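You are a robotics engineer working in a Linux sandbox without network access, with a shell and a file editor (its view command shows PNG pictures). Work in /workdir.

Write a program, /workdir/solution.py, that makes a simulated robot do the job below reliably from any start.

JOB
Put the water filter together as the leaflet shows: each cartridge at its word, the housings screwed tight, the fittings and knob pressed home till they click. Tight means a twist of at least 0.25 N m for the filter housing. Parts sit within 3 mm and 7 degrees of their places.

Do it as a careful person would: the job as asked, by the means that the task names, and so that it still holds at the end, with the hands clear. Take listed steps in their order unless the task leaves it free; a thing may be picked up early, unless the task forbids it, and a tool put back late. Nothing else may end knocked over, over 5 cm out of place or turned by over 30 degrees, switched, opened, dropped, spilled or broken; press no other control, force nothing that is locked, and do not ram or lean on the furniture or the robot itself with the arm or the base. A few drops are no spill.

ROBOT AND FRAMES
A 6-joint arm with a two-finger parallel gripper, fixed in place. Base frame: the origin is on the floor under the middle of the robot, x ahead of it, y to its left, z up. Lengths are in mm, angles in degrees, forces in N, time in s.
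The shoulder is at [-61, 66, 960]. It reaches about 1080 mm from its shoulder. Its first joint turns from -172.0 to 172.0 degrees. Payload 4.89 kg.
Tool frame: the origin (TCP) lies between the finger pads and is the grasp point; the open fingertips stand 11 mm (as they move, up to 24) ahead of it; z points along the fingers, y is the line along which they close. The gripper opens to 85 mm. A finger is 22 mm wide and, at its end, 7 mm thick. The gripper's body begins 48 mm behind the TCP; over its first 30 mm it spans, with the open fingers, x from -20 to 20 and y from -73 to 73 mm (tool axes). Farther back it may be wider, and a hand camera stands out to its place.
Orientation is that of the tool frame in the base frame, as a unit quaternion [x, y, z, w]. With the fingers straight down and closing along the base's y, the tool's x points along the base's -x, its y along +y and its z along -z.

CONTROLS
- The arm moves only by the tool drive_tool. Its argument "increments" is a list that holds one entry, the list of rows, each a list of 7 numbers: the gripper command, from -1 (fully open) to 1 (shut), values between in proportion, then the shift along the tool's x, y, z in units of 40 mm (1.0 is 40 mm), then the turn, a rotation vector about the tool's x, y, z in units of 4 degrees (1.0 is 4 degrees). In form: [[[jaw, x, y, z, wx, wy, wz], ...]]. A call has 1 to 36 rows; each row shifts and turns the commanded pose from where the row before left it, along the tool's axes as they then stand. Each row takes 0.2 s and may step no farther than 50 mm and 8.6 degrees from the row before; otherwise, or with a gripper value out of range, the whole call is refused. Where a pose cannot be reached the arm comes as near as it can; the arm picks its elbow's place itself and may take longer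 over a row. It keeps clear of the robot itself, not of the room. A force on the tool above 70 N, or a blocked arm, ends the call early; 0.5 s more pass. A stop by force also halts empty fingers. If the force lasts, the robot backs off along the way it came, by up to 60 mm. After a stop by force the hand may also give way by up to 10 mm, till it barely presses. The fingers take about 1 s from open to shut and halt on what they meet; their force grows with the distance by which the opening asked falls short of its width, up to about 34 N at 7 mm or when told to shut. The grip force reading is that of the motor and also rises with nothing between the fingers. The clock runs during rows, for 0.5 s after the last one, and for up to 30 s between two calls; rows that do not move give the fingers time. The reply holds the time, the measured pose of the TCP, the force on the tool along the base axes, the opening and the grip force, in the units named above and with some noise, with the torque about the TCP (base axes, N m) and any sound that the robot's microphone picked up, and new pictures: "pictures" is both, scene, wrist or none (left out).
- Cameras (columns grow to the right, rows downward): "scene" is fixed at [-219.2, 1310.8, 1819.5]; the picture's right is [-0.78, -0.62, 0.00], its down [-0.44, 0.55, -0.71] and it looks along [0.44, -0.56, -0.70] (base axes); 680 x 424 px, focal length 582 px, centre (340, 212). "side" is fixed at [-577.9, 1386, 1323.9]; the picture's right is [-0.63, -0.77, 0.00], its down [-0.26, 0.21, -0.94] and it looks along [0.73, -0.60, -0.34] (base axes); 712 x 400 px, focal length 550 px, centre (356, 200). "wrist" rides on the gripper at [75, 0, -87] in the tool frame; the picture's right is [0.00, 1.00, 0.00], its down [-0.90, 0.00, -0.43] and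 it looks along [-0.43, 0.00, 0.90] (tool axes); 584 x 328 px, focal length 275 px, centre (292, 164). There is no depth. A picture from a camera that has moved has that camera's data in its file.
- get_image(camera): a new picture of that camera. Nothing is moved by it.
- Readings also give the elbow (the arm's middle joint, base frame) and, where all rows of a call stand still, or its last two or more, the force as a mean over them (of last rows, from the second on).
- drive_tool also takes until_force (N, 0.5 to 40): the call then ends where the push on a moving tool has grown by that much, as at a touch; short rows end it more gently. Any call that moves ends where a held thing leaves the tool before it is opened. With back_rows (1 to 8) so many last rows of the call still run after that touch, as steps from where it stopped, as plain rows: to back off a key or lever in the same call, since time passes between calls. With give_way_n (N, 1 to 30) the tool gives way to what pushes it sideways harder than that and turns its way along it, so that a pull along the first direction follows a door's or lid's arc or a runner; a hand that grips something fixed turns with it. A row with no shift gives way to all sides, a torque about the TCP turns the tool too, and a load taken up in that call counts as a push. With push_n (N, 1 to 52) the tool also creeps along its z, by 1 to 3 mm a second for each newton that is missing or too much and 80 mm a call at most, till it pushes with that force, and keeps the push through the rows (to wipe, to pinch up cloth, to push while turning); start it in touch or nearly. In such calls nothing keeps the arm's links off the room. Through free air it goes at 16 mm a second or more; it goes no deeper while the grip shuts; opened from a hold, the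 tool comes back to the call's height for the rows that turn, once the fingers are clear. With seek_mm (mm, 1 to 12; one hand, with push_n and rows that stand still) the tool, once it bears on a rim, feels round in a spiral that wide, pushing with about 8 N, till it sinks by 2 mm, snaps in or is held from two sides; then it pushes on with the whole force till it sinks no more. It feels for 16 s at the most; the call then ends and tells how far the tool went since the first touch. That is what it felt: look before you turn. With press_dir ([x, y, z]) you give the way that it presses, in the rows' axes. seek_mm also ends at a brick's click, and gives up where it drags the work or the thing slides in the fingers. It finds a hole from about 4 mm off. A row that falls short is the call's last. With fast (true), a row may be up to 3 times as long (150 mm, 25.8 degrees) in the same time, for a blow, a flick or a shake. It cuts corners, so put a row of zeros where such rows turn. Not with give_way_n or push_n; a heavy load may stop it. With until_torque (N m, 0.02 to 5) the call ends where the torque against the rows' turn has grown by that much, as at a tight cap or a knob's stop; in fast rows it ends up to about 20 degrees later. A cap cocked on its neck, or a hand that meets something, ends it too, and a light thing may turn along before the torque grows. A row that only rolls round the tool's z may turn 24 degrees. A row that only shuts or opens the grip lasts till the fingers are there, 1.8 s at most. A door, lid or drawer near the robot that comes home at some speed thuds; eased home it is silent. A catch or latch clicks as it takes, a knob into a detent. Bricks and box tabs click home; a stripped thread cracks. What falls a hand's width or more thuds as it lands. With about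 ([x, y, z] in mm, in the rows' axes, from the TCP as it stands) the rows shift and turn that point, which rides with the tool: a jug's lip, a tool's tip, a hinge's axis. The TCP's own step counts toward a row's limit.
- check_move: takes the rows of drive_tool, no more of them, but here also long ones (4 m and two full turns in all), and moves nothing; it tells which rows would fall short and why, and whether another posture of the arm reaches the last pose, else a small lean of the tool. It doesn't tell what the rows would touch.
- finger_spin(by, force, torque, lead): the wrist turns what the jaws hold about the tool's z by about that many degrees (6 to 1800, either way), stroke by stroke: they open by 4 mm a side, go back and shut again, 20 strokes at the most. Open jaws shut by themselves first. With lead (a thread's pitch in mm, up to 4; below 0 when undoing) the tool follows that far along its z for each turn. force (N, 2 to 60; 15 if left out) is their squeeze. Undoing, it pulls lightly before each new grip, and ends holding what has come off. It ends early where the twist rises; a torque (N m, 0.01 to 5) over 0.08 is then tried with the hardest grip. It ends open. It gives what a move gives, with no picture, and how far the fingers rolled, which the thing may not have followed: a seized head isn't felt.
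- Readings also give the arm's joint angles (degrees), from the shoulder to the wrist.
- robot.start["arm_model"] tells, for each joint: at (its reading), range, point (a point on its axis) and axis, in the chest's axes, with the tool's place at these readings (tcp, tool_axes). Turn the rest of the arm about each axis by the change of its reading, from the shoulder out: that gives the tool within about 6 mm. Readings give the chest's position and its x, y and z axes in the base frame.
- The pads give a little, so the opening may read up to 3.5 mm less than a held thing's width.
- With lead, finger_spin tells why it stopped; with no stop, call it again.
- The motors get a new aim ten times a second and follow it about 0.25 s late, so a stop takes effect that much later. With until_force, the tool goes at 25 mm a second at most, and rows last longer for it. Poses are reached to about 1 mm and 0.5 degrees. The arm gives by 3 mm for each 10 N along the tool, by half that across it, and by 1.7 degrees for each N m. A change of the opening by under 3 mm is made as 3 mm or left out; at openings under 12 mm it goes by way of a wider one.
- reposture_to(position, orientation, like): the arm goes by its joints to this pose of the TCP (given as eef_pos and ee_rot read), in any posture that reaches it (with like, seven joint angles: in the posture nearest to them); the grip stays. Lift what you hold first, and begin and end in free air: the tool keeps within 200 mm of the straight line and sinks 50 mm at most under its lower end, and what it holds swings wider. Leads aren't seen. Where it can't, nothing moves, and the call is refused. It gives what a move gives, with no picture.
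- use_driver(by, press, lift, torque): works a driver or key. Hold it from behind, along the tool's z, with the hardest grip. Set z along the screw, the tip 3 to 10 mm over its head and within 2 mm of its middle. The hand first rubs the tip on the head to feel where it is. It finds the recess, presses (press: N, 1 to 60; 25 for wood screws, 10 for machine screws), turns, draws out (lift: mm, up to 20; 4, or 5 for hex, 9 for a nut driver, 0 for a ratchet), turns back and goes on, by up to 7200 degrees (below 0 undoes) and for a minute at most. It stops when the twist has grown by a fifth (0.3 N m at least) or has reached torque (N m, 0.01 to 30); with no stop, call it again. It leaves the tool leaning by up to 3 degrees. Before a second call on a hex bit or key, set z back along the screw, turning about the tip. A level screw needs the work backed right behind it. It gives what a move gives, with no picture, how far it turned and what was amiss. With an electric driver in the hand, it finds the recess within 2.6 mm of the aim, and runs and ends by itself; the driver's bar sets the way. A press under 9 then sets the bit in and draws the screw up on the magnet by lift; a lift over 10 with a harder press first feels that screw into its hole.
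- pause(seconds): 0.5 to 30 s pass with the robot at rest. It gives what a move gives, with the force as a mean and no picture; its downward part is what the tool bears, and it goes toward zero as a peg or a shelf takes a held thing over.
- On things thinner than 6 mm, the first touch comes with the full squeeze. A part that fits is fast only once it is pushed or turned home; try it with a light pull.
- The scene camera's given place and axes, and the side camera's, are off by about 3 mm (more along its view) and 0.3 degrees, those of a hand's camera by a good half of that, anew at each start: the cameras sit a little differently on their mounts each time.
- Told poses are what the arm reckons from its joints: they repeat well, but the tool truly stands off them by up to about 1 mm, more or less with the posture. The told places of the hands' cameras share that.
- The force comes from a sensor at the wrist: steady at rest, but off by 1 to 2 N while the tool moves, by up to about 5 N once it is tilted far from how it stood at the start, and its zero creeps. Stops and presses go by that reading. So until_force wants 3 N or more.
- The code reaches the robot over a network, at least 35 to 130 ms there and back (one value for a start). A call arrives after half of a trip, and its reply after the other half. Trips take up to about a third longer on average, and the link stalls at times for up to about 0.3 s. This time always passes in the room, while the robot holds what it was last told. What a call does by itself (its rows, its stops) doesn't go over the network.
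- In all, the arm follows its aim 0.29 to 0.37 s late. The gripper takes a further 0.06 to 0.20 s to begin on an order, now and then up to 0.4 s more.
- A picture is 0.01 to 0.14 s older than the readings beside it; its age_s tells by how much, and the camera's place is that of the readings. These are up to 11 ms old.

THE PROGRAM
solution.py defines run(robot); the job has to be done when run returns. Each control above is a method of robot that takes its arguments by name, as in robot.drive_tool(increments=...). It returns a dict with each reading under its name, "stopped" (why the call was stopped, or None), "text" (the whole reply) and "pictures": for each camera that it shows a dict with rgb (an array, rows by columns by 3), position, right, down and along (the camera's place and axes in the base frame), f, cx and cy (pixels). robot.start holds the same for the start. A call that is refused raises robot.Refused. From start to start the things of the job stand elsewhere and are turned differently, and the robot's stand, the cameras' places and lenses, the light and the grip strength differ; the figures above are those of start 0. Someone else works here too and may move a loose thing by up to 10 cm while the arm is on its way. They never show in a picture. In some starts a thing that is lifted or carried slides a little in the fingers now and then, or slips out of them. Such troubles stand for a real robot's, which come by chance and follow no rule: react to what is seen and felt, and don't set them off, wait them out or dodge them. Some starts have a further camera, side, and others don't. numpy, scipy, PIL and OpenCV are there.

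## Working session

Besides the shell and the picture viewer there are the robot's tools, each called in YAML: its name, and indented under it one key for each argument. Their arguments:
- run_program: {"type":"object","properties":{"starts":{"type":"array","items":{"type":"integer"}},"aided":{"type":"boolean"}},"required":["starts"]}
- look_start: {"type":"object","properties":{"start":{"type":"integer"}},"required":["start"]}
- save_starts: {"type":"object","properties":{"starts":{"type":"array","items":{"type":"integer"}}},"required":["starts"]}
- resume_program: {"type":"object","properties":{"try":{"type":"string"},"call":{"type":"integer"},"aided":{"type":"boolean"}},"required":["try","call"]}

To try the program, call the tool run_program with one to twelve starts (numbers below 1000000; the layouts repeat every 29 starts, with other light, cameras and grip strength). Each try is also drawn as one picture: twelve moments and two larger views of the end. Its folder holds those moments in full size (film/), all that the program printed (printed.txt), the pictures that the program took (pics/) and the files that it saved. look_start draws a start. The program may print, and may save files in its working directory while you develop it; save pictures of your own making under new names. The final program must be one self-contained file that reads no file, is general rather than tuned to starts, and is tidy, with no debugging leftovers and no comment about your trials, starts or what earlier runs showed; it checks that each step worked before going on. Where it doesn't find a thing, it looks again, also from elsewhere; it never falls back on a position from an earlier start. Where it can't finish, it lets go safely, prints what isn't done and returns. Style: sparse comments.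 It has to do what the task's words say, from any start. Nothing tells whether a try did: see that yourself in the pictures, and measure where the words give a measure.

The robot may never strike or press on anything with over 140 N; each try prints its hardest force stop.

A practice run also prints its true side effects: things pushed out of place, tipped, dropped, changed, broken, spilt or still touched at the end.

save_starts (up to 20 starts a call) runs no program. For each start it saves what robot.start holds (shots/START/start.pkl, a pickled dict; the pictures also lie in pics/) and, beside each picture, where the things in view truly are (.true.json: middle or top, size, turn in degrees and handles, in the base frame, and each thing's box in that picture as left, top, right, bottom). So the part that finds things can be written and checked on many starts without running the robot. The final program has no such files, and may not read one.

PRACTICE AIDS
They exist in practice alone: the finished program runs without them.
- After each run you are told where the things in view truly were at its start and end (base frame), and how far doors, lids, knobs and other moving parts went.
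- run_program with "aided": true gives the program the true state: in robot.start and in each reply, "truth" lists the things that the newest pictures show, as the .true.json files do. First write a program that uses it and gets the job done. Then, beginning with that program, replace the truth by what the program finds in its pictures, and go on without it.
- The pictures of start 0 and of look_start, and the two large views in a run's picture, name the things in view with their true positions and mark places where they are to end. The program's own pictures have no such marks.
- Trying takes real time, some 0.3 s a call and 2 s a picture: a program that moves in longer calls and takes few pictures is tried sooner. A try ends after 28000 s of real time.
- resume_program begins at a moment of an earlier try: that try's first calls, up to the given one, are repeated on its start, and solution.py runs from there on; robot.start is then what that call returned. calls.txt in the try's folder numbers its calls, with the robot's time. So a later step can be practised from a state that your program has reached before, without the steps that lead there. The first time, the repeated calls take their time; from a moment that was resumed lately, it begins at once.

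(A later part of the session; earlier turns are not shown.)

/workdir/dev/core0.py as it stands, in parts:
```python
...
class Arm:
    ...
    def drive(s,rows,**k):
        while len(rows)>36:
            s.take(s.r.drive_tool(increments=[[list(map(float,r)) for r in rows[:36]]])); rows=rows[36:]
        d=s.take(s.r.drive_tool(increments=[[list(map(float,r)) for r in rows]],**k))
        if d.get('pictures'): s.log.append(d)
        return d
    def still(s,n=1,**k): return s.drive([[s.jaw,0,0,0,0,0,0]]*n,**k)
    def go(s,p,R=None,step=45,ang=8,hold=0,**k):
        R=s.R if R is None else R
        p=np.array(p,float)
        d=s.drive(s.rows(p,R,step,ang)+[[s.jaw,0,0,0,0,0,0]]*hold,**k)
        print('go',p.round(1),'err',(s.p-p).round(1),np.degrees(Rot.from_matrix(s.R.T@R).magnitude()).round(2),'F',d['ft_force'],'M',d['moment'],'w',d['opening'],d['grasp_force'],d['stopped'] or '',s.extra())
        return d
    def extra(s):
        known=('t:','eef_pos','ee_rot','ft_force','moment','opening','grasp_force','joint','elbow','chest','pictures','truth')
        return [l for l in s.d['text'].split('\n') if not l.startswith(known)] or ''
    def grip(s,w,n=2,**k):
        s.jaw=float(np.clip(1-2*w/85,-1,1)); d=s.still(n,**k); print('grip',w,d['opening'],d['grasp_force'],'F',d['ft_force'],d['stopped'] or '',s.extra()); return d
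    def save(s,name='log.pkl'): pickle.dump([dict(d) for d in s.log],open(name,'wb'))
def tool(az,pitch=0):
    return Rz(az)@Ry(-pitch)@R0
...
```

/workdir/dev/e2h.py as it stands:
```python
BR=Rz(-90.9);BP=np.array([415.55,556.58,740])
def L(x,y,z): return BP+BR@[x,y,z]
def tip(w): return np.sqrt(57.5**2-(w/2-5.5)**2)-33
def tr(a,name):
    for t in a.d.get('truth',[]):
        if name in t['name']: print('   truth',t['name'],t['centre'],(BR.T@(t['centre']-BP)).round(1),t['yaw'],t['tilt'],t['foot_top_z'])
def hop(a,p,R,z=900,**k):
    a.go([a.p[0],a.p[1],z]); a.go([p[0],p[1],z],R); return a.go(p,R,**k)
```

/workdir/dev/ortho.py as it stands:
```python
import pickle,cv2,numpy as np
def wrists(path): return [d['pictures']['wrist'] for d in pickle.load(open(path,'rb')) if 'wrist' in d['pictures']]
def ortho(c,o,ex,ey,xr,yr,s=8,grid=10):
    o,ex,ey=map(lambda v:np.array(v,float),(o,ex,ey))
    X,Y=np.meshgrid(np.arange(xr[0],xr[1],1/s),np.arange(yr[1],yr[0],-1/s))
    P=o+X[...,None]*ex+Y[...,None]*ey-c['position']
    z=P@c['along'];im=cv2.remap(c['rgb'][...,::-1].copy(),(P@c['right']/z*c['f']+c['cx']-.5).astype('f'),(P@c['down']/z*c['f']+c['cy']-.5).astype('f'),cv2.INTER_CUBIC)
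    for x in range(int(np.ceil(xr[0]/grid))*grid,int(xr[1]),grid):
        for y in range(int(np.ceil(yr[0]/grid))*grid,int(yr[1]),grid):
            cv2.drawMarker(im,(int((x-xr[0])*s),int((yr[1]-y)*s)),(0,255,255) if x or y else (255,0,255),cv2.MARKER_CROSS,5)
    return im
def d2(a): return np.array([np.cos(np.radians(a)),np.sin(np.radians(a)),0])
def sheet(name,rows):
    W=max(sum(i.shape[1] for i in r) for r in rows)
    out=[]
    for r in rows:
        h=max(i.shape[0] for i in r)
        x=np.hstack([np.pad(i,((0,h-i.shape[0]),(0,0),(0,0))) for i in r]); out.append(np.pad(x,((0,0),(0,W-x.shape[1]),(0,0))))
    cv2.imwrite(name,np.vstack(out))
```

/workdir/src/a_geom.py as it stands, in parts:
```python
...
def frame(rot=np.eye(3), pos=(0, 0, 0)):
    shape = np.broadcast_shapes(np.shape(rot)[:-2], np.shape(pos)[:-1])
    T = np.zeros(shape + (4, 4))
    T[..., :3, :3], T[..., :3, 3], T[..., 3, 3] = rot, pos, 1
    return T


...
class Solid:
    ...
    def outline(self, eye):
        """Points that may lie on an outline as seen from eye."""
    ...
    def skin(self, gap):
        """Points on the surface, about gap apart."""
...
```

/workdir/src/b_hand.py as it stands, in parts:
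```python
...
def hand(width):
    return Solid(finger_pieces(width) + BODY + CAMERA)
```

run_program:
  starts: [0]
  aided: true

```text
start 0: the program ran to its end; ended at 87 s after 51 calls; force stops 0; side effects: none; picture: runs/006_start0/film.png
truly, at the start (base frame, mm): filter base middle [416.0, 556.0, 767.0], turned -91.0 degrees; housing seal middle [283.0, 648.0, 755.0], turned -90.0 degrees; silt cartridge middle [501.0, 748.0, 783.0], turned -12.0 degrees; housing seal middle [283.0, 560.0, 755.0], turned -90.0 degrees; carbon cartridge middle [259.0, 729.0, 783.0], turned 12.0 degrees; housing seal middle [283.0, 472.0, 755.0], turned -90.0 degrees; mineral cartridge middle [425.0, 746.0, 783.0], turned -101.0 degrees; link tube middle [550.0, 570.0, 763.0], turned 7.0 degrees; link tube middle [546.0, 442.0, 763.0], turned -20.0 degrees; filter housing middle [280.0, 848.0, 768.0], turned 126.0 degrees; filter housing middle [406.0, 868.0, 768.0], turned -74.0 degrees; filter housing middle [537.0, 866.0, 768.0], turned 50.0 degrees; inlet elbow middle [560.0, 162.0, 748.0], turned 125.0 degrees; drain stopper middle [555.0, 509.0, 748.0], turned 143.0 degrees; pressure gauge middle [545.0, 645.0, 758.0], turned 11.0 degrees; filter spout middle [331.0, 311.0, 749.0], turned -128.0 degrees
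truly, at the end (base frame, mm): filter base middle [416.0, 556.0, 767.0], turned -91.0 degrees; housing seal middle [283.0, 648.0, 755.0], turned -90.0 degrees; silt cartridge middle [501.0, 748.0, 783.0], turned -12.0 degrees; housing seal middle [283.0, 560.0, 755.0], turned -90.0 degrees; carbon cartridge middle [448.0, 556.0, 811.0], turned 12.0 degrees; housing seal middle [283.0, 472.0, 755.0], turned -90.0 degrees; mineral cartridge middle [425.0, 746.0, 783.0], turned -101.0 degrees; link tube middle [550.0, 570.0, 763.0], turned 7.0 degrees; link tube middle [373.0, 503.0, 791.0], turned -91.0 degrees; filter housing middle [280.0, 848.0, 768.0], turned 126.0 degrees; filter housing middle [406.0, 868.0, 768.0], turned -74.0 degrees; filter housing middle [537.0, 866.0, 768.0], turned 50.0 degrees; inlet elbow middle [560.0, 162.0, 748.0], turned 125.0 degrees; drain stopper middle [555.0, 509.0, 748.0], turned 143.0 degrees; pressure gauge middle [545.0, 645.0, 758.0], turned 11.0 degrees; filter spout middle [331.0, 311.0, 749.0], turned -128.0 degrees
52.1] [-2.2, -6.9, 23.5] ['mean force: [-1.46, -5.61, 17.38]']
grip 60 60.5 0.0 F [-0.4, -0.9, 0.2]  ['mean force: [-0.23, -0.47, 0.11]']
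go [447.9 556.5 912.2] err [ -0.8   0.9 -10.8] 0.11 F [-0.1, -0.7, -0.4] M [0.1, 0.01, 0.0] w 60.5 0.0  
   truth carbon cartridge [448.0, 556.0, 811.0] [ 0.1 32.5 71. ] 12.0 0 [768.0, 854.0]
grip 56 56.3 0.0 F [-0.1, -0.5, -0.5]  ['mean force: [-0.17, -0.44, -0.37]']
go [447.2 557.4 930. ] err [-0.1 -0.4 -0.5] 0.0 F [0.0, 0.2, -0.4] M [-0.03, 0.02, 0.0] w 56.3 0.1  
go [545.6 442.3 930. ] err [ 0.3 -0.8 -0.4] 0.51 F [0.0, 0.4, 0.2] M [-0.07, 0.02, 0.02] w 56.3 0.2  
go [545.6 442.3 776.5] err [ 0.7  0.  -0. ] 0.23 F [0.1, 0.3, 0.4] M [-0.04, 0.02, 0.02] w 56.3 0.0  
grip 0 41.9 33.0 F [0.0, 0.1, 0.0]  ['mean force: [-0.21, 0.11, 0.38]']
go [546.1 442.3 930. ] err [-1.5  0.4 -0.2] 0.0 F [0.0, 0.2, -0.7] M [-0.03, -0.01, -0.01] w 41.9 32.8  
go [372.7 503.2 930. ] err [-0.  -0.  -1.6] 0.38 F [0.3, -0.3, -0.4] M [0.05, 0.04, 0.02] w 41.9 33.1  
go [372.7 503.2 824.5] err [0.6 0.4 0.4] 0.19 F [-0.2, -0.3, 0.2] M [0.04, -0.01, 0.02] w 41.9 32.9  
   truth link tube [550.0, 570.0, 763.0] [-15.5 134.2  23. ] 7.0 0 [740.0, 786.0]
   truth link tube [373.0, 503.0, 811.0] [ 54.2 -41.7  71. ] -91.0 0 [788.0, 834.0]
go [372.7 503.2 796.5] err [ 0.8 -0.2  8.1] 0.15 F [0.3, 0.0, -0.2] M [0.0, 0.06, 0.02] w 41.9 32.4 stopped in row 24: the force on the tool changed by as much as was asked; the commanded pose now lies on the row's line, as far along as the tool got ["stopped in row 24: the force on the tool changed by as much as was asked; the commanded pose now lies on the row's line, as far along as the tool got"]
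   truth link tube [550.0, 570.0, 763.0] [-15.5 134.2  23. ] 7.0 0 [740.0, 786.0]
   truth link tube [373.0, 502.0, 791.0] [ 55.2 -41.7  51. ] -91.0 0 [768.0, 814.0]
10 [373.6 503.2 804.5] [-1.6, -2.3, 11.6] ['mean force: [-1.32, -2.24, 9.78]']
15 [373.7 503.3 804.5] [-2.6, -3.2, 16.3] ['mean force: [-2.31, -3.05, 14.45]']
20 [373.7 503.4 804.3] [-3.3, -3.8, 20.2] ['mean force: [-3.17, -3.89, 18.94]']
30 [373.7 503.2 801.9] [-3.1, -3.4, 27.5] ['mean force: [-2.67, -3.07, 24.65]']
grip 56 56.3 0.0 F [0.2, -0.5, -0.2]  ['mean force: [-0.27, -0.47, 0.36]']
go [374.  503.5 861.7] err [ -0.8  -0.6 -11.7] 0.47 F [-0.4, -0.5, -0.3] M [0.07, -0.04, -0.01] w 56.3 0.0  
   truth link tube [550.0, 570.0, 763.0] [-15.5 134.2  23. ] 7.0 0 [740.0, 786.0]
   truth link tube [373.0, 503.0, 791.0] [ 54.2 -41.7  51. ] -91.0 0 [768.0, 814.0]
```

```bash
cd /workdir; R=$(ls -d runs/* | tail -1); grep -v "^go.*[0-9]  $" $R/printed.txt | cut -c1-260
```

```text
grip 85 85.1 0.0 F [0.0, 0.0, -0.1]  ['mean force: [-0.17, -0.05, -0.06]']
grip 20 20.5 0.0 F [0.0, -0.5, -0.2]  ['mean force: [-0.08, -0.16, -0.3]']
grip 85 85.1 0.0 F [-0.3, -0.5, -0.6]  ['mean force: [-0.27, -0.4, -0.39]']
grip 20 20.5 0.1 F [0.2, 0.4, 0.3]  ['mean force: [-0.1, 0.25, 0.01]']
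grip 70 70.7 0.1 F [0.4, 0.6, 0.4]  ['mean force: [0.17, 0.41, 0.49]']
grip 58 57.6 0.0 F [0.0, 0.1, 0.3]  ['mean force: [-0.05, 0.19, 0.26]']
grip 55 55.0 0.5 F [0.2, -0.1, 0.0]  ['mean force: [-0.03, 0.24, 0.33]']
   truth housing seal [283.0, 648.0, 755.0] [ -89.3 -134.    15. ] -90.0 0 [752.0, 758.0]
   truth housing seal [283.0, 560.0, 755.0] [  -1.3 -132.6   15. ] -90.0 0 [752.0, 758.0]
   truth housing seal [283.0, 472.0, 755.0] [  86.7 -131.2   15. ] -90.0 0 [752.0, 758.0]
   truth housing seal [283.0, 648.0, 755.0] [ -89.3 -134.    15. ] -90.0 0 [752.0, 758.0]
   truth housing seal [283.0, 560.0, 755.0] [  -1.3 -132.6   15. ] -90.0 0 [752.0, 758.0]
   truth housing seal [283.0, 472.0, 755.0] [  86.7 -131.2   15. ] -90.0 0 [752.0, 758.0]
   truth housing seal [283.0, 648.0, 755.0] [ -89.3 -134.    15. ] -90.0 0 [752.0, 758.0]
   truth housing seal [283.0, 560.0, 755.0] [  -1.3 -132.6   15. ] -90.0 0 [752.0, 758.0]
   truth housing seal [283.0, 472.0, 755.0] [  86.7 -131.2   15. ] -90.0 0 [752.0, 758.0]
grip 70 70.7 0.0 F [0.4, -0.1, 0.0]  ['mean force: [0.18, -0.11, 0.17]']
   truth housing seal [283.0, 648.0, 755.0] [ -89.3 -134.    15. ] -90.0 0 [752.0, 758.0]
   truth housing seal [283.0, 560.0, 755.0] [  -1.3 -132.6   15. ] -90.0 0 [752.0, 758.0]
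   truth housing seal [283.0, 472.0, 755.0] [  86.7 -131.2   15. ] -90.0 0 [752.0, 758.0]
grip 0 36.8 33.1 F [0.2, 0.0, 0.0]  ['mean force: [0.11, -0.04, -0.09]']
   truth carbon cartridge [448.0, 557.0, 843.0] [ -0.9  32.4 103. ] 12.0 0 [800.0, 886.0]
go [447.5 556.1 843.9] err [0.2 0.4 8.3] 0.1 F [0.4, -1.2, 0.1] M [0.08, -0.05, 0.04] w 36.8 33.3 stopped in row 20: the force on the tool changed by as much as was asked; the commanded pose now lies on the row's line, as far along as the tool got ["stopped in
   truth carbon cartridge [448.0, 556.0, 811.0] [ 0.1 32.5 71. ] 12.0 0 [768.0, 854.0]
[447.9 556.6 852.1] [-2.2, -6.9, 23.5] ['mean force: [-1.46, -5.61, 17.38]']
grip 60 60.5 0.0 F [-0.4, -0.9, 0.2]  ['mean force: [-0.23, -0.47, 0.11]']
   truth carbon cartridge [448.0, 556.0, 811.0] [ 0.1 32.5 71. ] 12.0 0 [768.0, 854.0]
grip 56 56.3 0.0 F [-0.1, -0.5, -0.5]  ['mean force: [-0.17, -0.44, -0.37]']
grip 0 41.9 33.0 F [0.0, 0.1, 0.0]  ['mean force: [-0.21, 0.11, 0.38]']
   truth link tube [550.0, 570.0, 763.0] [-15.5 134.2  23. ] 7.0 0 [740.0, 786.0]
   truth link tube [373.0, 503.0, 811.0] [ 54.2 -41.7  71. ] -91.0 0 [788.0, 834.0]
go [372.7 503.2 796.5] err [ 0.8 -0.2  8.1] 0.15 F [0.3, 0.0, -0.2] M [0.0, 0.06, 0.02] w 41.9 32.4 stopped in row 24: the force on the tool changed by as much as was asked; the commanded pose now lies on the row's line, as far along as the tool got ["stopped 
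   truth link tube [550.0, 570.0, 763.0] [-15.5 134.2  23. ] 7.0 0 [740.0, 786.0]
   truth link tube [373.0, 502.0, 791.0] [ 55.2 -41.7  51. ] -91.0 0 [768.0, 814.0]
10 [373.6 503.2 804.5] [-1.6, -2.3, 11.6] ['mean force: [-1.32, -2.24, 9.78]']
15 [373.7 503.3 804.5] [-2.6, -3.2, 16.3] ['mean force: [-2.31, -3.05, 14.45]']
20 [373.7 503.4 804.3] [-3.3, -3.8, 20.2] ['mean force: [-3.17, -3.89, 18.94]']
30 [373.7 503.2 801.9] [-3.1, -3.4, 27.5] ['mean force: [-2.67, -3.07, 24.65]']
grip 56 56.3 0.0 F [0.2, -0.5, -0.2]  ['mean force: [-0.27, -0.47, 0.36]']
   truth link tube [550.0, 570.0, 763.0] [-15.5 134.2  23. ] 7.0 0 [740.0, 786.0]
   truth link tube [373.0, 503.0, 791.0] [ 54.2 -41.7  51. ] -91.0 0 [768.0, 814.0]
```

```bash
cd /workdir; cat > dev/v1.py <<'E'
from shape import *
from ortho import ortho
L=pickle.load(open('runs/006_start0/log.pkl','rb'))
print(L[-2]['text'][:1500]); print(L[-2].keys())
r=[]
for k in range(4):
    d=L[k]; c=d['pictures']['side']; T=frame(Rotation.from_quat(d['ee_rot']).as_matrix(),d['eef_pos'])
    im=ortho(c,T[:3,3],T[:3,1] if k<2 else T[:3,0],-T[:3,2],(-110,110),(-40,170),2,20)
    P=hand(round(d['opening'])).outline(np.array([3000.,0,0]) if k<2 else np.array([0,3000.,0]))
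    P=hand(round(d['opening'])).skin(8)
    for p in P: cv2.circle(im,(int((p[1 if k<2 else 0]+110)*2),int((170+p[2])*2)),0,(0,0,255),-1)
    r.append(im)
W=[cv2.resize(d['pictures']['wrist']['rgb'][...,::-1],None,fx=.75,fy=.75) for d in L[4:]]
sheet('dev/m1.png',[r,[W[i] for i in (1,2,7,8)],[W[i] for i in (11,12,13,14)]])
E
python3 dev/v1.py
```

```text
t: 78.1
eef_pos: [373.5, 503.0, 804.6]
ee_rot: [0.007, 1.0, -0.001, 0.0]
ft_force: [0.3, 0.0, -0.2]
moment: [0.0, 0.06, 0.02]
opening: 41.9
grasp_force: 32.4
joint angles: [45.0, 29.2, 0.0, 107.2, 136.4, 90.1, 45.8]
elbow: [202.1, 152.1, 1331.0]
joints allow a turn about the tool's z of: [130.0, -220.0]
chest position: [0.1, -0.1, 959.8]
chest axes: [[1.0, 0.0, 0.0], [0.0, 1.0, 0.0], [0.0, 0.0, 1.0]]
stopped in row 24: the force on the tool changed by as much as was asked; the commanded pose now lies on the row's line, as far along as the tool got
dict_keys(['stopped', 'text', 't', 'eef_pos', 'ee_rot', 'ft_force', 'moment', 'opening', 'grasp_force', 'joint angles', 'elbow', "joints allow a turn about the tool's z of", 'chest position', 'chest axes', 'stopped in row 24', 'truth', 'pictures'])Traceback (most recent call last):
  File "/workdir/dev/v1.py", line 14, in <module>
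    sheet('dev/m1.png',[r,[W[i] for i in (1,2,7,8)],[W[i] for i in (11,12,13,14)]])
                                                     ~^^^
IndexError: list index out of range
```

View /workdir/dev/m1.png

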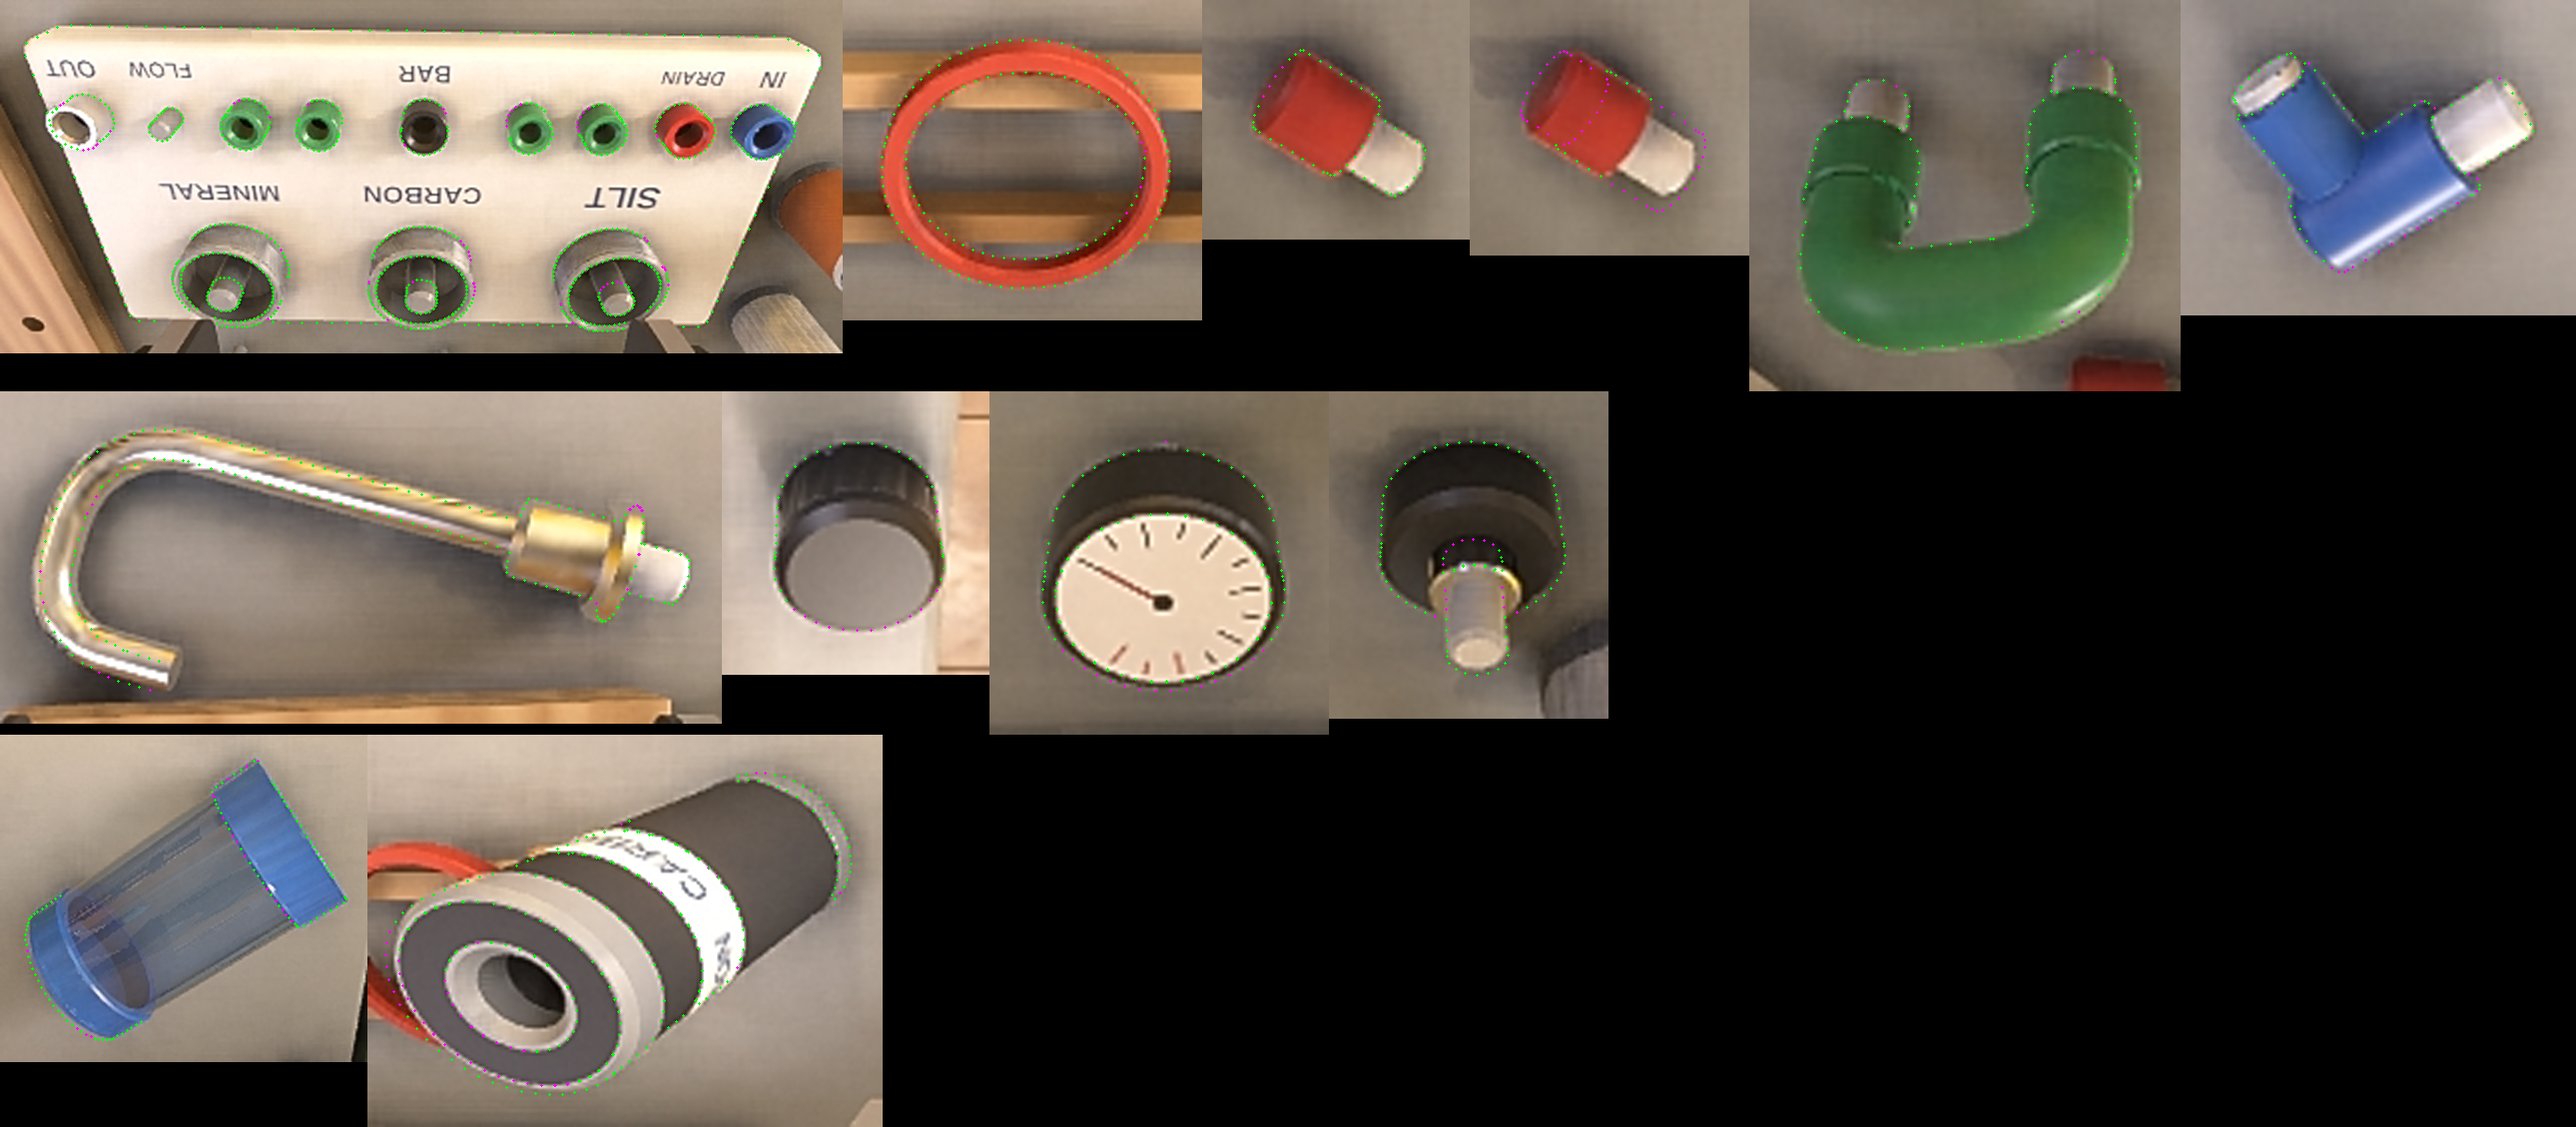

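```bash
cd /workdir; rm dev/m1.png; sed -i "s/\[W\[i\] for i in (1,2,7,8)\],\[W\[i\] for i in (11,12,13,14)\]/[W[i] for i in (0,1,6,7)],[W[i] for i in (-4,-3,-2,-1)]/; /^print/d" dev/v1.py; python3 dev/v1.py
```

```text
(no output)
```

View /workdir/dev/m1.png

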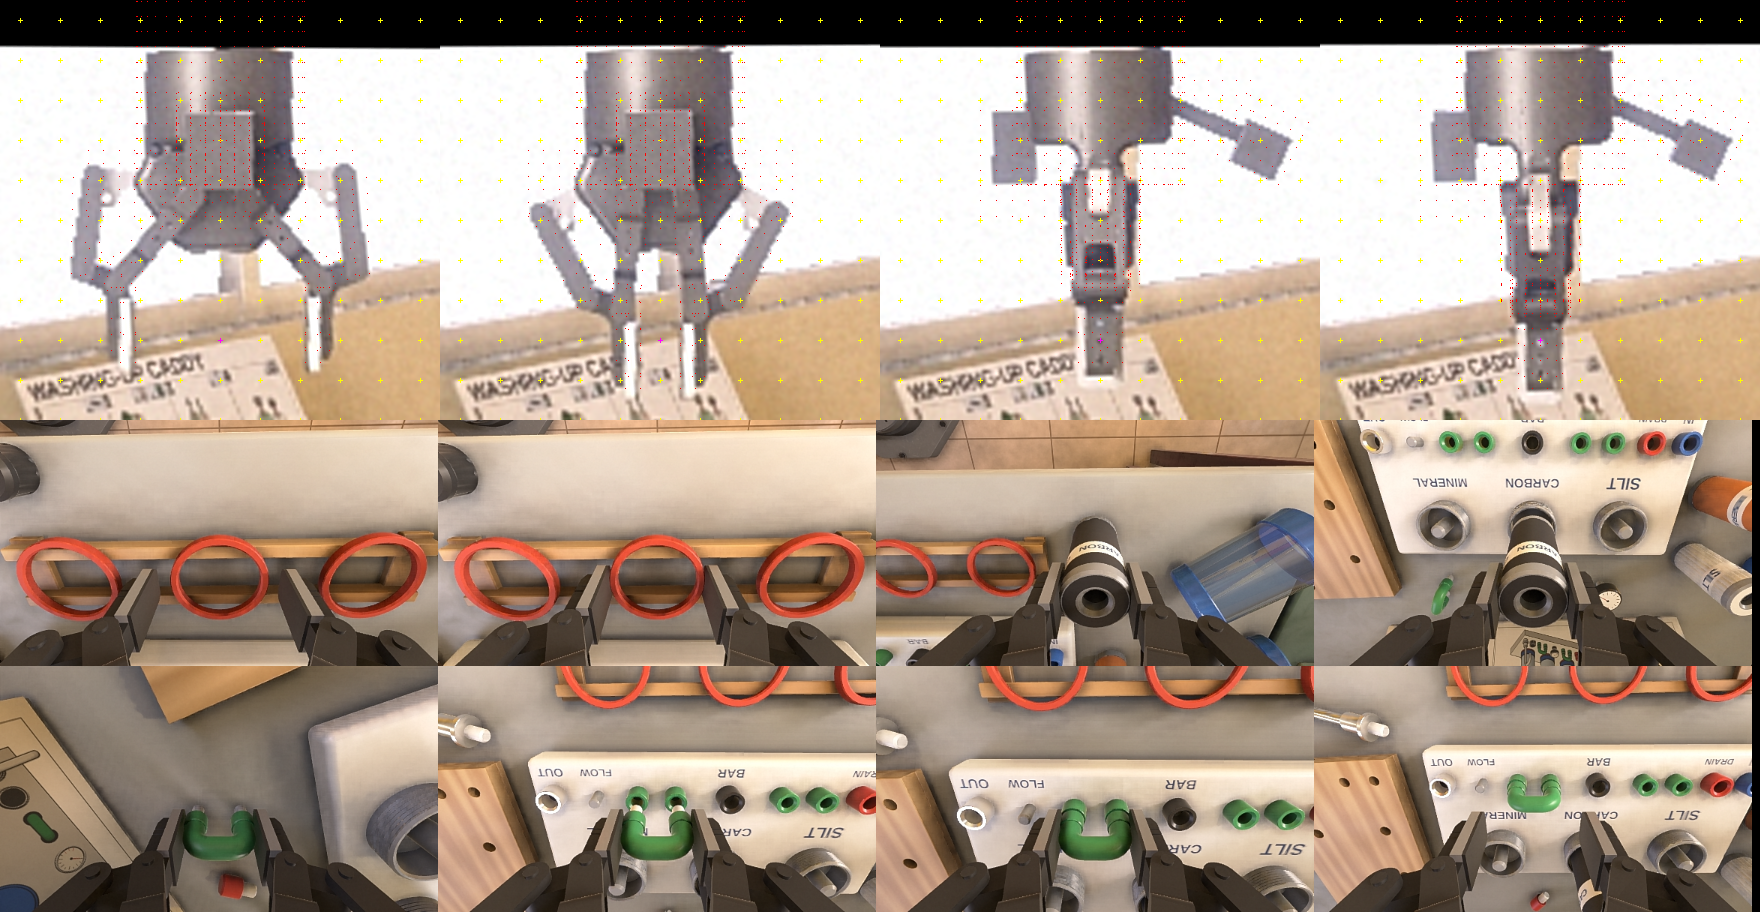

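```bash
cd /workdir; tail -12 runs/006_start0/calls.txt | tr '\n' ';'; sed -i "s/d\['stopped'\] or '',s.extra()/s.extra()/g; s/return \[l for l in s.d/return [l[:90] for l in s.d/; s/'chest','pictures','truth')/'chest','pictures','truth','mean')/" dev/core0.py
cat > dev/e3.py <<'E'
def dz(a,z,**k):
    a.drive([[a.jaw,0,0,z/40,0,0,0]],**k); print('dz',z,a.p,a.d['ft_force'],a.d['opening'],a.extra())
def run(robot):
    a=Arm(robot);R=tool(-.9)
    print(a.p)
    dz(a,12)
    for i in range(14): dz(a,1)
    tr(a,'link')
    dz(a,-6)
    for i in range(5): dz(a,-1.5)
    a.still(pictures='wrist');tr(a,'link')
    for i in range(5): dz(a,2)
    a.grip(56);a.go(a.p+[0,0,60])
    a.grip(70)
    hop(a,[282.7,648.2,752+tip(57)-2],R,hold=1)
    for w in (57,54,51): a.grip(w,pictures='wrist')
    a.go(a.p+[0,0,40],pictures='wrist');tr(a,'seal')
    hop(a,L(-86,32,56+tip(57)),R,z=880,hold=1,pictures='wrist');tr(a,'seal')
    for i in range(9): dz(a,2)
    a.still(pictures='wrist');tr(a,'seal')
    a.grip(70); a.go(a.p+[0,0,60],pictures='wrist');tr(a,'seal')
    a.save()
E
cat dev/core0.py dev/e2h.py dev/e3.py > solution.py
```

```text
40 65.4 s drive_tool;41 67.2 s drive_tool;42 68.7 s drive_tool;43 71.2 s drive_tool;44 72.7 s drive_tool;45 78.1 s drive_tool;46 79.4 s drive_tool;47 80.7 s drive_tool;48 82.0 s drive_tool;49 83.3 s drive_tool;50 85.4 s drive_tool;51 86.5 s drive_tool;
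```

resume_program:
  try: "006_start0"
  call: 44
  aided: true

```text
start 0: the program ran to its end; ended at 126 s after 52 calls; force stops 0; side effects: none; picture: runs/007_start0/film.png
truly, at the start (base frame, mm): filter base middle [416.0, 556.0, 767.0], turned -91.0 degrees; housing seal middle [283.0, 648.0, 755.0], turned -90.0 degrees; silt cartridge middle [501.0, 748.0, 783.0], turned -12.0 degrees; housing seal middle [283.0, 560.0, 755.0], turned -90.0 degrees; carbon cartridge middle [259.0, 729.0, 783.0], turned 12.0 degrees; housing seal middle [283.0, 472.0, 755.0], turned -90.0 degrees; mineral cartridge middle [425.0, 746.0, 783.0], turned -101.0 degrees; link tube middle [550.0, 570.0, 763.0], turned 7.0 degrees; link tube middle [546.0, 442.0, 763.0], turned -20.0 degrees; filter housing middle [280.0, 848.0, 768.0], turned 126.0 degrees; filter housing middle [406.0, 868.0, 768.0], turned -74.0 degrees; filter housing middle [537.0, 866.0, 768.0], turned 50.0 degrees; inlet elbow middle [560.0, 162.0, 748.0], turned 125.0 degrees; drain stopper middle [555.0, 509.0, 748.0], turned 143.0 degrees; pressure gauge middle [545.0, 645.0, 758.0], turned 11.0 degrees; filter spout middle [331.0, 311.0, 749.0], turned -128.0 degrees
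truly, at the end (base frame, mm): filter base middle [416.0, 556.0, 767.0], turned -91.0 degrees; housing seal middle [283.0, 648.0, 755.0], turned -90.0 degrees; silt cartridge middle [501.0, 748.0, 783.0], turned -12.0 degrees; housing seal middle [283.0, 560.0, 755.0], turned -90.0 degrees; carbon cartridge middle [448.0, 556.0, 811.0], turned 12.0 degrees; housing seal middle [283.0, 472.0, 755.0], turned -90.0 degrees; mineral cartridge middle [425.0, 746.0, 783.0], turned -101.0 degrees; link tube middle [550.0, 570.0, 763.0], turned 7.0 degrees; link tube middle [373.0, 502.0, 791.0], turned -91.0 degrees; filter housing middle [280.0, 848.0, 768.0], turned 126.0 degrees; filter housing middle [406.0, 868.0, 768.0], turned -74.0 degrees; filter housing middle [537.0, 866.0, 768.0], turned 50.0 degrees; inlet elbow middle [560.0, 162.0, 748.0], turned 125.0 degrees; drain stopper middle [555.0, 509.0, 748.0], turned 143.0 degrees; pressure gauge middle [545.0, 645.0, 758.0], turned 11.0 degrees; filter spout middle [331.0, 311.0, 749.0], turned -128.0 degrees
 70.4 0.0 F [0.6, -0.5, -0.2] 
go [373.4 503.2 900. ] err [ 0.1 -0.2  0. ] 0.11 F [-0.1, -0.3, 0.1] M [0.04, 0.01, 0.01] w 70.4 0.0 
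go [282.7 648.2 900. ] err [-1.3 -0.1 -1. ] 0.42 F [-0.5, -1.1, -0.2] M [0.17, -0.05, 0.02] w 70.4 0.0 
go [282.7 648.2 769.7] err [-0.3  0.   0.5] 0.42 F [0.2, -0.2, 0.3] M [0.02, 0.03, 0.02] w 70.4 0.1 
grip 57 57.6 0.0 F [0.2, 0.1, 0.5] 
grip 54 51.8 1.0 F [0.5, -0.4, 0.5] 
grip 51 51.8 0.7 F [0.3, 0.3, 0.2] 
go [282.4 648.2 810.4] err [-0.2 -0.1 -0.6] 0.0 F [-0.1, 0.3, 0.2] M [-0.05, 0.0, -0.01] w 51.8 0.7 
   truth housing seal [283.0, 648.0, 791.0] [ -89.3 -134.    51. ] -90.0 1 [788.0, 795.0]
   truth housing seal [283.0, 560.0, 755.0] [  -1.3 -132.6   15. ] -90.0 0 [752.0, 758.0]
   truth housing seal [283.0, 472.0, 755.0] [  86.7 -131.2   15. ] -90.0 0 [752.0, 758.0]
go [282.2 648.1 880. ] err [0.8 0.6 0.6] 0.0 F [0.1, -0.6, 0.0] M [0.08, 0.03, 0.0] w 51.5 0.0 
go [448.9 642.1 880. ] err [ 0.6 -0.5 -0.3] 0.41 F [0.0, 0.3, 0.5] M [-0.06, -0.04, 0.01] w 51.5 0.0 
go [448.9 642.1 815.7] err [-0.1  0.3 -0.1] 0.24 F [0.1, -0.3, 0.4] M [0.05, 0.02, 0.02] w 51.5 0.0 
   truth housing seal [283.0, 648.0, 755.0] [ -89.3 -134.    15. ] -90.0 0 [752.0, 758.0]
   truth housing seal [283.0, 560.0, 755.0] [  -1.3 -132.6   15. ] -90.0 0 [752.0, 758.0]
   truth housing seal [283.0, 472.0, 755.0] [  86.7 -131.2   15. ] -90.0 0 [752.0, 758.0]
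dz 2 [448.9 642.7 813.4] [-0.1, -0.3, 0.4] 51.5 
dz 2 [448.9 642.5 811.3] [-0.8, -0.7, 0.3] 51.5 
dz 2 [448.8 642.5 809.3] [-0.5, 0.2, 0.0] 51.5 
dz 2 [448.8 642.4 807.3] [-0.3, 0.1, 0.2] 51.5 
dz 2 [448.8 642.4 805.2] [0.2, 0.4, 0.1] 51.5 
dz 2 [448.8 642.2 803.1] [-0.2, 0.1, 1.0] 51.5 
dz 2 [448.9 642.4 801. ] [0.1, -0.2, 0.7] 51.5 
dz 2 [448.7 642.7 799.1] [0.5, -0.2, 1.1] 51.5 
dz 2 [448.8 642.4 797.3] [0.6, -0.5, 0.2] 51.5 
   truth housing seal [283.0, 648.0, 755.0] [ -89.3 -134.    15. ] -90.0 0 [752.0, 758.0]
   truth housing seal [283.0, 560.0, 755.0] [  -1.3 -132.6   15. ] -90.0 0 [752.0, 758.0]
   truth housing seal [283.0, 472.0, 755.0] [  86.7 -131.2   15. ] -90.0 0 [752.0, 758.0]
grip 70 70.7 0.0 F [0.6, -0.3, -0.1] 
go [448.8 642.4 857.4] err [-0.4 -0.2  0. ] 0.26 F [0.0, -0.3, -0.8] M [0.03, 0.02, 0.01] w 70.7 0.1 
   truth housing seal [283.0, 648.0, 755.0] [ -89.3 -134.    15. ] -90.0 0 [752.0, 758.0]
   truth housing seal [283.0, 560.0, 755.0] [  -1.3 -132.6   15. ] -90.0 0 [752.0, 758.0]
   truth housing seal [283.0, 472.0, 755.0] [  86.7 -131.2   15. ] -90.0 0 [752.0, 758.0]
```

```bash
cd /workdir; R=$(ls -d runs/* | tail -1); grep -v "^go.*[0-9] $" $R/printed.txt | cut -c1-200
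```

```text
[373.4 503.7 824.8]
dz 12 [372.8 503.1 812.4] [0.5, 0.8, 0.0] 41.9 
dz 1 [373.  503.5 811.1] [0.1, -0.4, -0.6] 41.9 
dz 1 [372.9 503.4 811.2] [0.2, 0.0, 0.1] 41.9 
dz 1 [372.9 503.2 810.3] [0.3, 0.6, -0.1] 41.9 
dz 1 [372.7 503.1 809.3] [-0.3, -0.4, -0.1] 41.9 
dz 1 [372.8 503.1 808.2] [0.2, -0.2, 0.0] 41.9 
dz 1 [373.5 502.7 807.2] [0.0, 0.9, 0.2] 41.9 
dz 1 [373.3 502.7 806.1] [0.2, 0.5, 0.3] 41.9 
dz 1 [373.3 502.7 805.2] [0.2, 0.2, -0.1] 41.9 
dz 1 [373.3 502.7 804.7] [-0.1, 0.0, 1.9] 41.9 
dz 1 [373.3 502.7 804.7] [-0.2, -0.5, 5.5] 41.9 
dz 1 [373.3 502.7 804.7] [-1.0, -1.0, 7.8] 41.9 
dz 1 [373.4 502.8 804.7] [-1.2, -1.3, 9.9] 41.9 
dz 1 [373.5 502.9 804.7] [-1.7, -2.0, 12.2] 41.9 
dz 1 [373.5 502.9 804.5] [-2.0, -2.5, 14.6] 41.9 
   truth link tube [550.0, 570.0, 763.0] [-15.5 134.2  23. ] 7.0 0 [740.0, 786.0]
   truth link tube [373.0, 502.0, 791.0] [ 55.2 -41.7  51. ] -91.0 0 [768.0, 814.0]
dz -6 [373.5 502.9 804.6] [0.1, 0.2, 0.4] 41.9 
dz -1.5 [373.8 502.9 806.4] [0.0, 0.4, 0.0] 41.9 
dz -1.5 [373.5 503.1 807.2] [0.2, -0.3, -0.4] 41.9 
dz -1.5 [373.6 503.  809.3] [0.1, -0.3, -0.2] 41.9 
dz -1.5 [373.6 503.1 810.4] [0.4, -0.5, -0.2] 41.9 
dz -1.5 [373.5 502.9 812.5] [-0.3, -0.7, -0.2] 41.9 
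   truth link tube [550.0, 570.0, 763.0] [-15.5 134.2  23. ] 7.0 0 [740.0, 786.0]
   truth link tube [373.0, 502.0, 799.0] [ 55.2 -41.7  59. ] -91.0 0 [776.0, 822.0]
dz 2 [373.4 503.2 810.2] [-0.4, 0.1, -0.2] 41.9 
dz 2 [373.5 502.9 808.2] [-0.5, -0.4, 0.2] 41.9 
dz 2 [373.3 503.2 806.2] [0.1, 0.3, 0.1] 41.9 
dz 2 [373.6 502.9 804.7] [0.2, -0.1, 2.2] 41.9 
dz 2 [373.6 502.9 804.7] [-0.4, -0.7, 5.9] 41.9 
grip 56 56.3 0.0 F [0.5, 0.0, 0.1] 
grip 70 70.4 0.0 F [0.6, -0.5, -0.2] 
grip 57 57.6 0.0 F [0.2, 0.1, 0.5] 
grip 54 51.8 1.0 F [0.5, -0.4, 0.5] 
grip 51 51.8 0.7 F [0.3, 0.3, 0.2] 
   truth housing seal [283.0, 648.0, 791.0] [ -89.3 -134.    51. ] -90.0 1 [788.0, 795.0]
   truth housing seal [283.0, 560.0, 755.0] [  -1.3 -132.6   15. ] -90.0 0 [752.0, 758.0]
   truth housing seal [283.0, 472.0, 755.0] [  86.7 -131.2   15. ] -90.0 0 [752.0, 758.0]
   truth housing seal [283.0, 648.0, 755.0] [ -89.3 -134.    15. ] -90.0 0 [752.0, 758.0]
   truth housing seal [283.0, 560.0, 755.0] [  -1.3 -132.6   15. ] -90.0 0 [752.0, 758.0]
   truth housing seal [283.0, 472.0, 755.0] [  86.7 -131.2   15. ] -90.0 0 [752.0, 758.0]
dz 2 [448.9 642.7 813.4] [-0.1, -0.3, 0.4] 51.5 
dz 2 [448.9 642.5 811.3] [-0.8, -0.7, 0.3] 51.5 
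dz 2 [448.8 642.5 809.3] [-0.5, 0.2, 0.0] 51.5 
dz 2 [448.8 642.4 807.3] [-0.3, 0.1, 0.2] 51.5 
dz 2 [448.8 642.4 805.2] [0.2, 0.4, 0.1] 51.5 
dz 2 [448.8 642.2 803.1] [-0.2, 0.1, 1.0] 51.5 
dz 2 [448.9 642.4 801. ] [0.1, -0.2, 0.7] 51.5 
dz 2 [448.7 642.7 799.1] [0.5, -0.2, 1.1] 51.5 
dz 2 [448.8 642.4 797.3] [0.6, -0.5, 0.2] 51.5 
   truth housing seal [283.0, 648.0, 755.0] [ -89.3 -134.    15. ] -90.0 0 [752.0, 758.0]
   truth housing seal [283.0, 560.0, 755.0] [  -1.3 -132.6   15. ] -90.0 0 [752.0, 758.0]
   truth housing seal [283.0, 472.0, 755.0] [  86.7 -131.2   15. ] -90.0 0 [752.0, 758.0]
grip 70 70.7 0.0 F [0.6, -0.3, -0.1] 
   truth housing seal [283.0, 648.0, 755.0] [ -89.3 -134.    15. ] -90.0 0 [752.0, 758.0]
   truth housing seal [283.0, 560.0, 755.0] [  -1.3 -132.6   15. ] -90.0 0 [752.0, 758.0]
   truth housing seal [283.0, 472.0, 755.0] [  86.7 -131.2   15. ] -90.0 0 [752.0, 758.0]
```

```bash
cd /workdir; cat > dev/e3.py <<'E'
def dz(a,z,**k):
    a.drive([[a.jaw,0,0,z/40,0,0,0]],**k); print('dz',z,a.p,a.d['ft_force'],a.d['opening'],a.extra())
def run(robot):
    a=Arm(robot);R=tool(-.9)
    dz(a,20)
    for i in range(8): dz(a,2)
    a.still(pictures='wrist');tr(a,'link')
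    dz(a,-10)
    for i in range(5): dz(a,-2)
    a.still(pictures='wrist');tr(a,'link')
    a.grip(56);a.go(a.p+[0,0,60]);a.grip(0)
    a.go(L(54,-42,76+24.3),R)
    for i in range(10): dz(a,2)
    a.still(pictures='wrist');tr(a,'link')
    dz(a,-40);a.grip(56);a.go(L(54,-42,28+14+tip(41)),R);a.grip(0)
    for i in range(4): dz(a,-2)
    a.still(pictures='wrist');tr(a,'link')
    for i in range(4): dz(a,2)
    a.grip(56);a.go(a.p+[0,0,60])
    a.grip(16)
    hop(a,[282.7,648.2-26.3,752+24.3+1.5],R,hold=1)
    a.grip(0,pictures='wrist')
    a.go(a.p+[0,0,40],pictures='wrist');tr(a,'seal')
    hop(a,L(-86+26.3,32,60+24.3),R,z=880,hold=1,pictures='wrist');tr(a,'seal')
    dz(a,8)
    for i in range(4): dz(a,2)
    a.still(pictures='wrist');tr(a,'seal')
    a.grip(12); a.go(a.p+[0,0,60],pictures='wrist');tr(a,'seal')
    a.save()
E
cat dev/core0.py dev/e2h.py dev/e3.py > solution.py
```

```text
(no output)
```

resume_program:
  try: "006_start0"
  call: 44
  aided: true

```text
start 0: the program ran to its end; ended at 143 s after 64 calls; force stops 0; side effects: none; picture: runs/008_start0/film.png
truly, at the start (base frame, mm): filter base middle [416.0, 556.0, 767.0], turned -91.0 degrees; housing seal middle [283.0, 648.0, 755.0], turned -90.0 degrees; silt cartridge middle [501.0, 748.0, 783.0], turned -12.0 degrees; housing seal middle [283.0, 560.0, 755.0], turned -90.0 degrees; carbon cartridge middle [259.0, 729.0, 783.0], turned 12.0 degrees; housing seal middle [283.0, 472.0, 755.0], turned -90.0 degrees; mineral cartridge middle [425.0, 746.0, 783.0], turned -101.0 degrees; link tube middle [550.0, 570.0, 763.0], turned 7.0 degrees; link tube middle [546.0, 442.0, 763.0], turned -20.0 degrees; filter housing middle [280.0, 848.0, 768.0], turned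 126.0 degrees; filter housing middle [406.0, 868.0, 768.0], turned -74.0 degrees; filter housing middle [537.0, 866.0, 768.0], turned 50.0 degrees; inlet elbow middle [560.0, 162.0, 748.0], turned 125.0 degrees; drain stopper middle [555.0, 509.0, 748.0], turned 143.0 degrees; pressure gauge middle [545.0, 645.0, 758.0], turned 11.0 degrees; filter spout middle [331.0, 311.0, 749.0], turned -128.0 degrees
truly, at the end (base frame, mm): filter base middle [416.0, 556.0, 767.0], turned -91.0 degrees; housing seal middle [450.0, 642.0, 781.0], turned -88.0 degrees; silt cartridge middle [501.0, 748.0, 783.0], turned -12.0 degrees; housing seal middle [283.0, 559.0, 755.0], turned -90.0 degrees; carbon cartridge middle [448.0, 556.0, 811.0], turned 12.0 degrees; housing seal middle [283.0, 472.0, 755.0], turned -90.0 degrees; mineral cartridge middle [425.0, 746.0, 783.0], turned -101.0 degrees; link tube middle [550.0, 570.0, 763.0], turned 7.0 degrees; link tube middle [373.0, 503.0, 791.0], turned -91.0 degrees; filter housing middle [280.0, 848.0, 768.0], turned 126.0 degrees; filter housing middle [406.0, 868.0, 768.0], turned -74.0 degrees; filter housing middle [537.0, 866.0, 768.0], turned 50.0 degrees; inlet elbow middle [560.0, 162.0, 748.0], turned 125.0 degrees; drain stopper middle [555.0, 509.0, 748.0], turned 143.0 degrees; pressure gauge middle [545.0, 645.0, 758.0], turned 11.0 degrees; filter spout middle [331.0, 311.0, 749.0], turned -128.0 degrees
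2 [372.4 503.5 808.2] [-0.1, -0.1, 0.3] 41.9 
dz 2 [372.3 503.6 807.1] [-0.1, -0.2, 0.3] 41.9 
dz 2 [372.2 503.3 805.1] [0.1, 0.2, 0.9] 41.9 
grip 56 56.3 0.0 F [0.1, 0.0, 0.7] 
go [372.2 503.3 865.1] err [ 0.   0.1 -0.1] 0.0 F [0.0, 0.1, 0.0] M [-0.02, 0.0, -0.01] w 56.3 0.0 
grip 16 16.3 0.0 F [0.0, 0.1, 0.0] 
go [372.2 503.4 900. ] err [0.  0.2 0.2] 0.0 F [-0.3, 0.3, -0.8] M [-0.02, -0.04, 0.0] w 16.3 0.2 
go [282.7 621.9 900. ] err [ 0.4 -0.1 -0.4] 0.19 F [0.5, -0.5, 0.3] M [0.06, 0.08, 0.01] w 16.3 0.0 
go [282.7 621.9 777.8] err [-0.1 -0.2  0.4] 0.15 F [-0.5, -0.7, 0.0] M [0.1, -0.07, 0.0] w 16.3 0.0 
grip 0 6.7 33.4 F [0.1, -0.2, -0.2] 
go [282.6 621.7 818.2] err [-0.2  0.1 -0.3] 0.0 F [-0.3, -0.4, -0.2] M [0.07, -0.06, 0.01] w 6.7 33.2 
   truth housing seal [283.0, 647.0, 795.0] [ -88.3 -134.    55. ] -90.0 1 [792.0, 798.0]
   truth housing seal [283.0, 559.0, 755.0] [  -0.3 -132.6   15. ] -90.0 0 [752.0, 758.0]
   truth housing seal [283.0, 472.0, 755.0] [  86.7 -131.2   15. ] -90.0 0 [752.0, 758.0]
go [282.4 621.8 880. ] err [-0.1  0.  -0.7] 0.0 F [0.0, 0.3, -0.2] M [-0.05, 0.02, 0.01] w 6.7 32.9 
go [448.5 615.8 880. ] err [-1.1  1.1  1. ] 0.21 F [-0.7, -0.2, 0.1] M [0.04, -0.1, 0.0] w 6.7 33.8 
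go [448.5 615.8 824.3] err [ 0.8 -0.3  0.1] 0.1 F [0.4, 0.0, 0.2] M [0.01, 0.06, 0.03] w 6.7 33.9 
   truth housing seal [449.0, 641.0, 802.0] [-84.9  32.1  62. ] -89.0 1 [798.0, 805.0]
   truth housing seal [283.0, 559.0, 755.0] [  -0.3 -132.6   15. ] -90.0 0 [752.0, 758.0]
   truth housing seal [283.0, 472.0, 755.0] [  86.7 -131.2   15. ] -90.0 0 [752.0, 758.0]
dz 8 [449.6 616.  818.1] [-0.7, 0.7, 4.7] 6.7 
dz 2 [450.2 616.  817.5] [-0.5, 1.1, 6.4] 6.7 
dz 2 [450.1 616.2 817.1] [0.2, 2.1, 10.4] 6.4 
dz 2 [450.3 616.5 815.9] [0.4, 3.0, 12.5] 6.7 
dz 2 [450.8 616.8 815.4] [-0.7, 4.1, 14.9] 6.4 
   truth housing seal [451.0, 642.0, 792.0] [-86.   34.1  52. ] -89.0 1 [789.0, 795.0]
   truth housing seal [283.0, 559.0, 755.0] [  -0.3 -132.6   15. ] -90.0 0 [752.0, 758.0]
   truth housing seal [283.0, 472.0, 755.0] [  86.7 -131.2   15. ] -90.0 0 [752.0, 758.0]
grip 12 12.2 0.1 F [0.1, 1.1, 1.3] 
go [450.8 616.9 875.6] err [-0.7 -3.2 -7.1] 1.27 F [0.2, 0.1, -0.3] M [0.0, 0.05, 0.01] w 12.2 0.2 
   truth housing seal [450.0, 642.0, 781.0] [-86.   33.1  41. ] -88.0 18 [770.0, 793.0]
   truth housing seal [283.0, 559.0, 755.0] [  -0.3 -132.6   15. ] -90.0 0 [752.0, 758.0]
   truth housing seal [283.0, 472.0, 755.0] [  86.7 -131.2   15. ] -90.0 0 [752.0, 758.0]
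```

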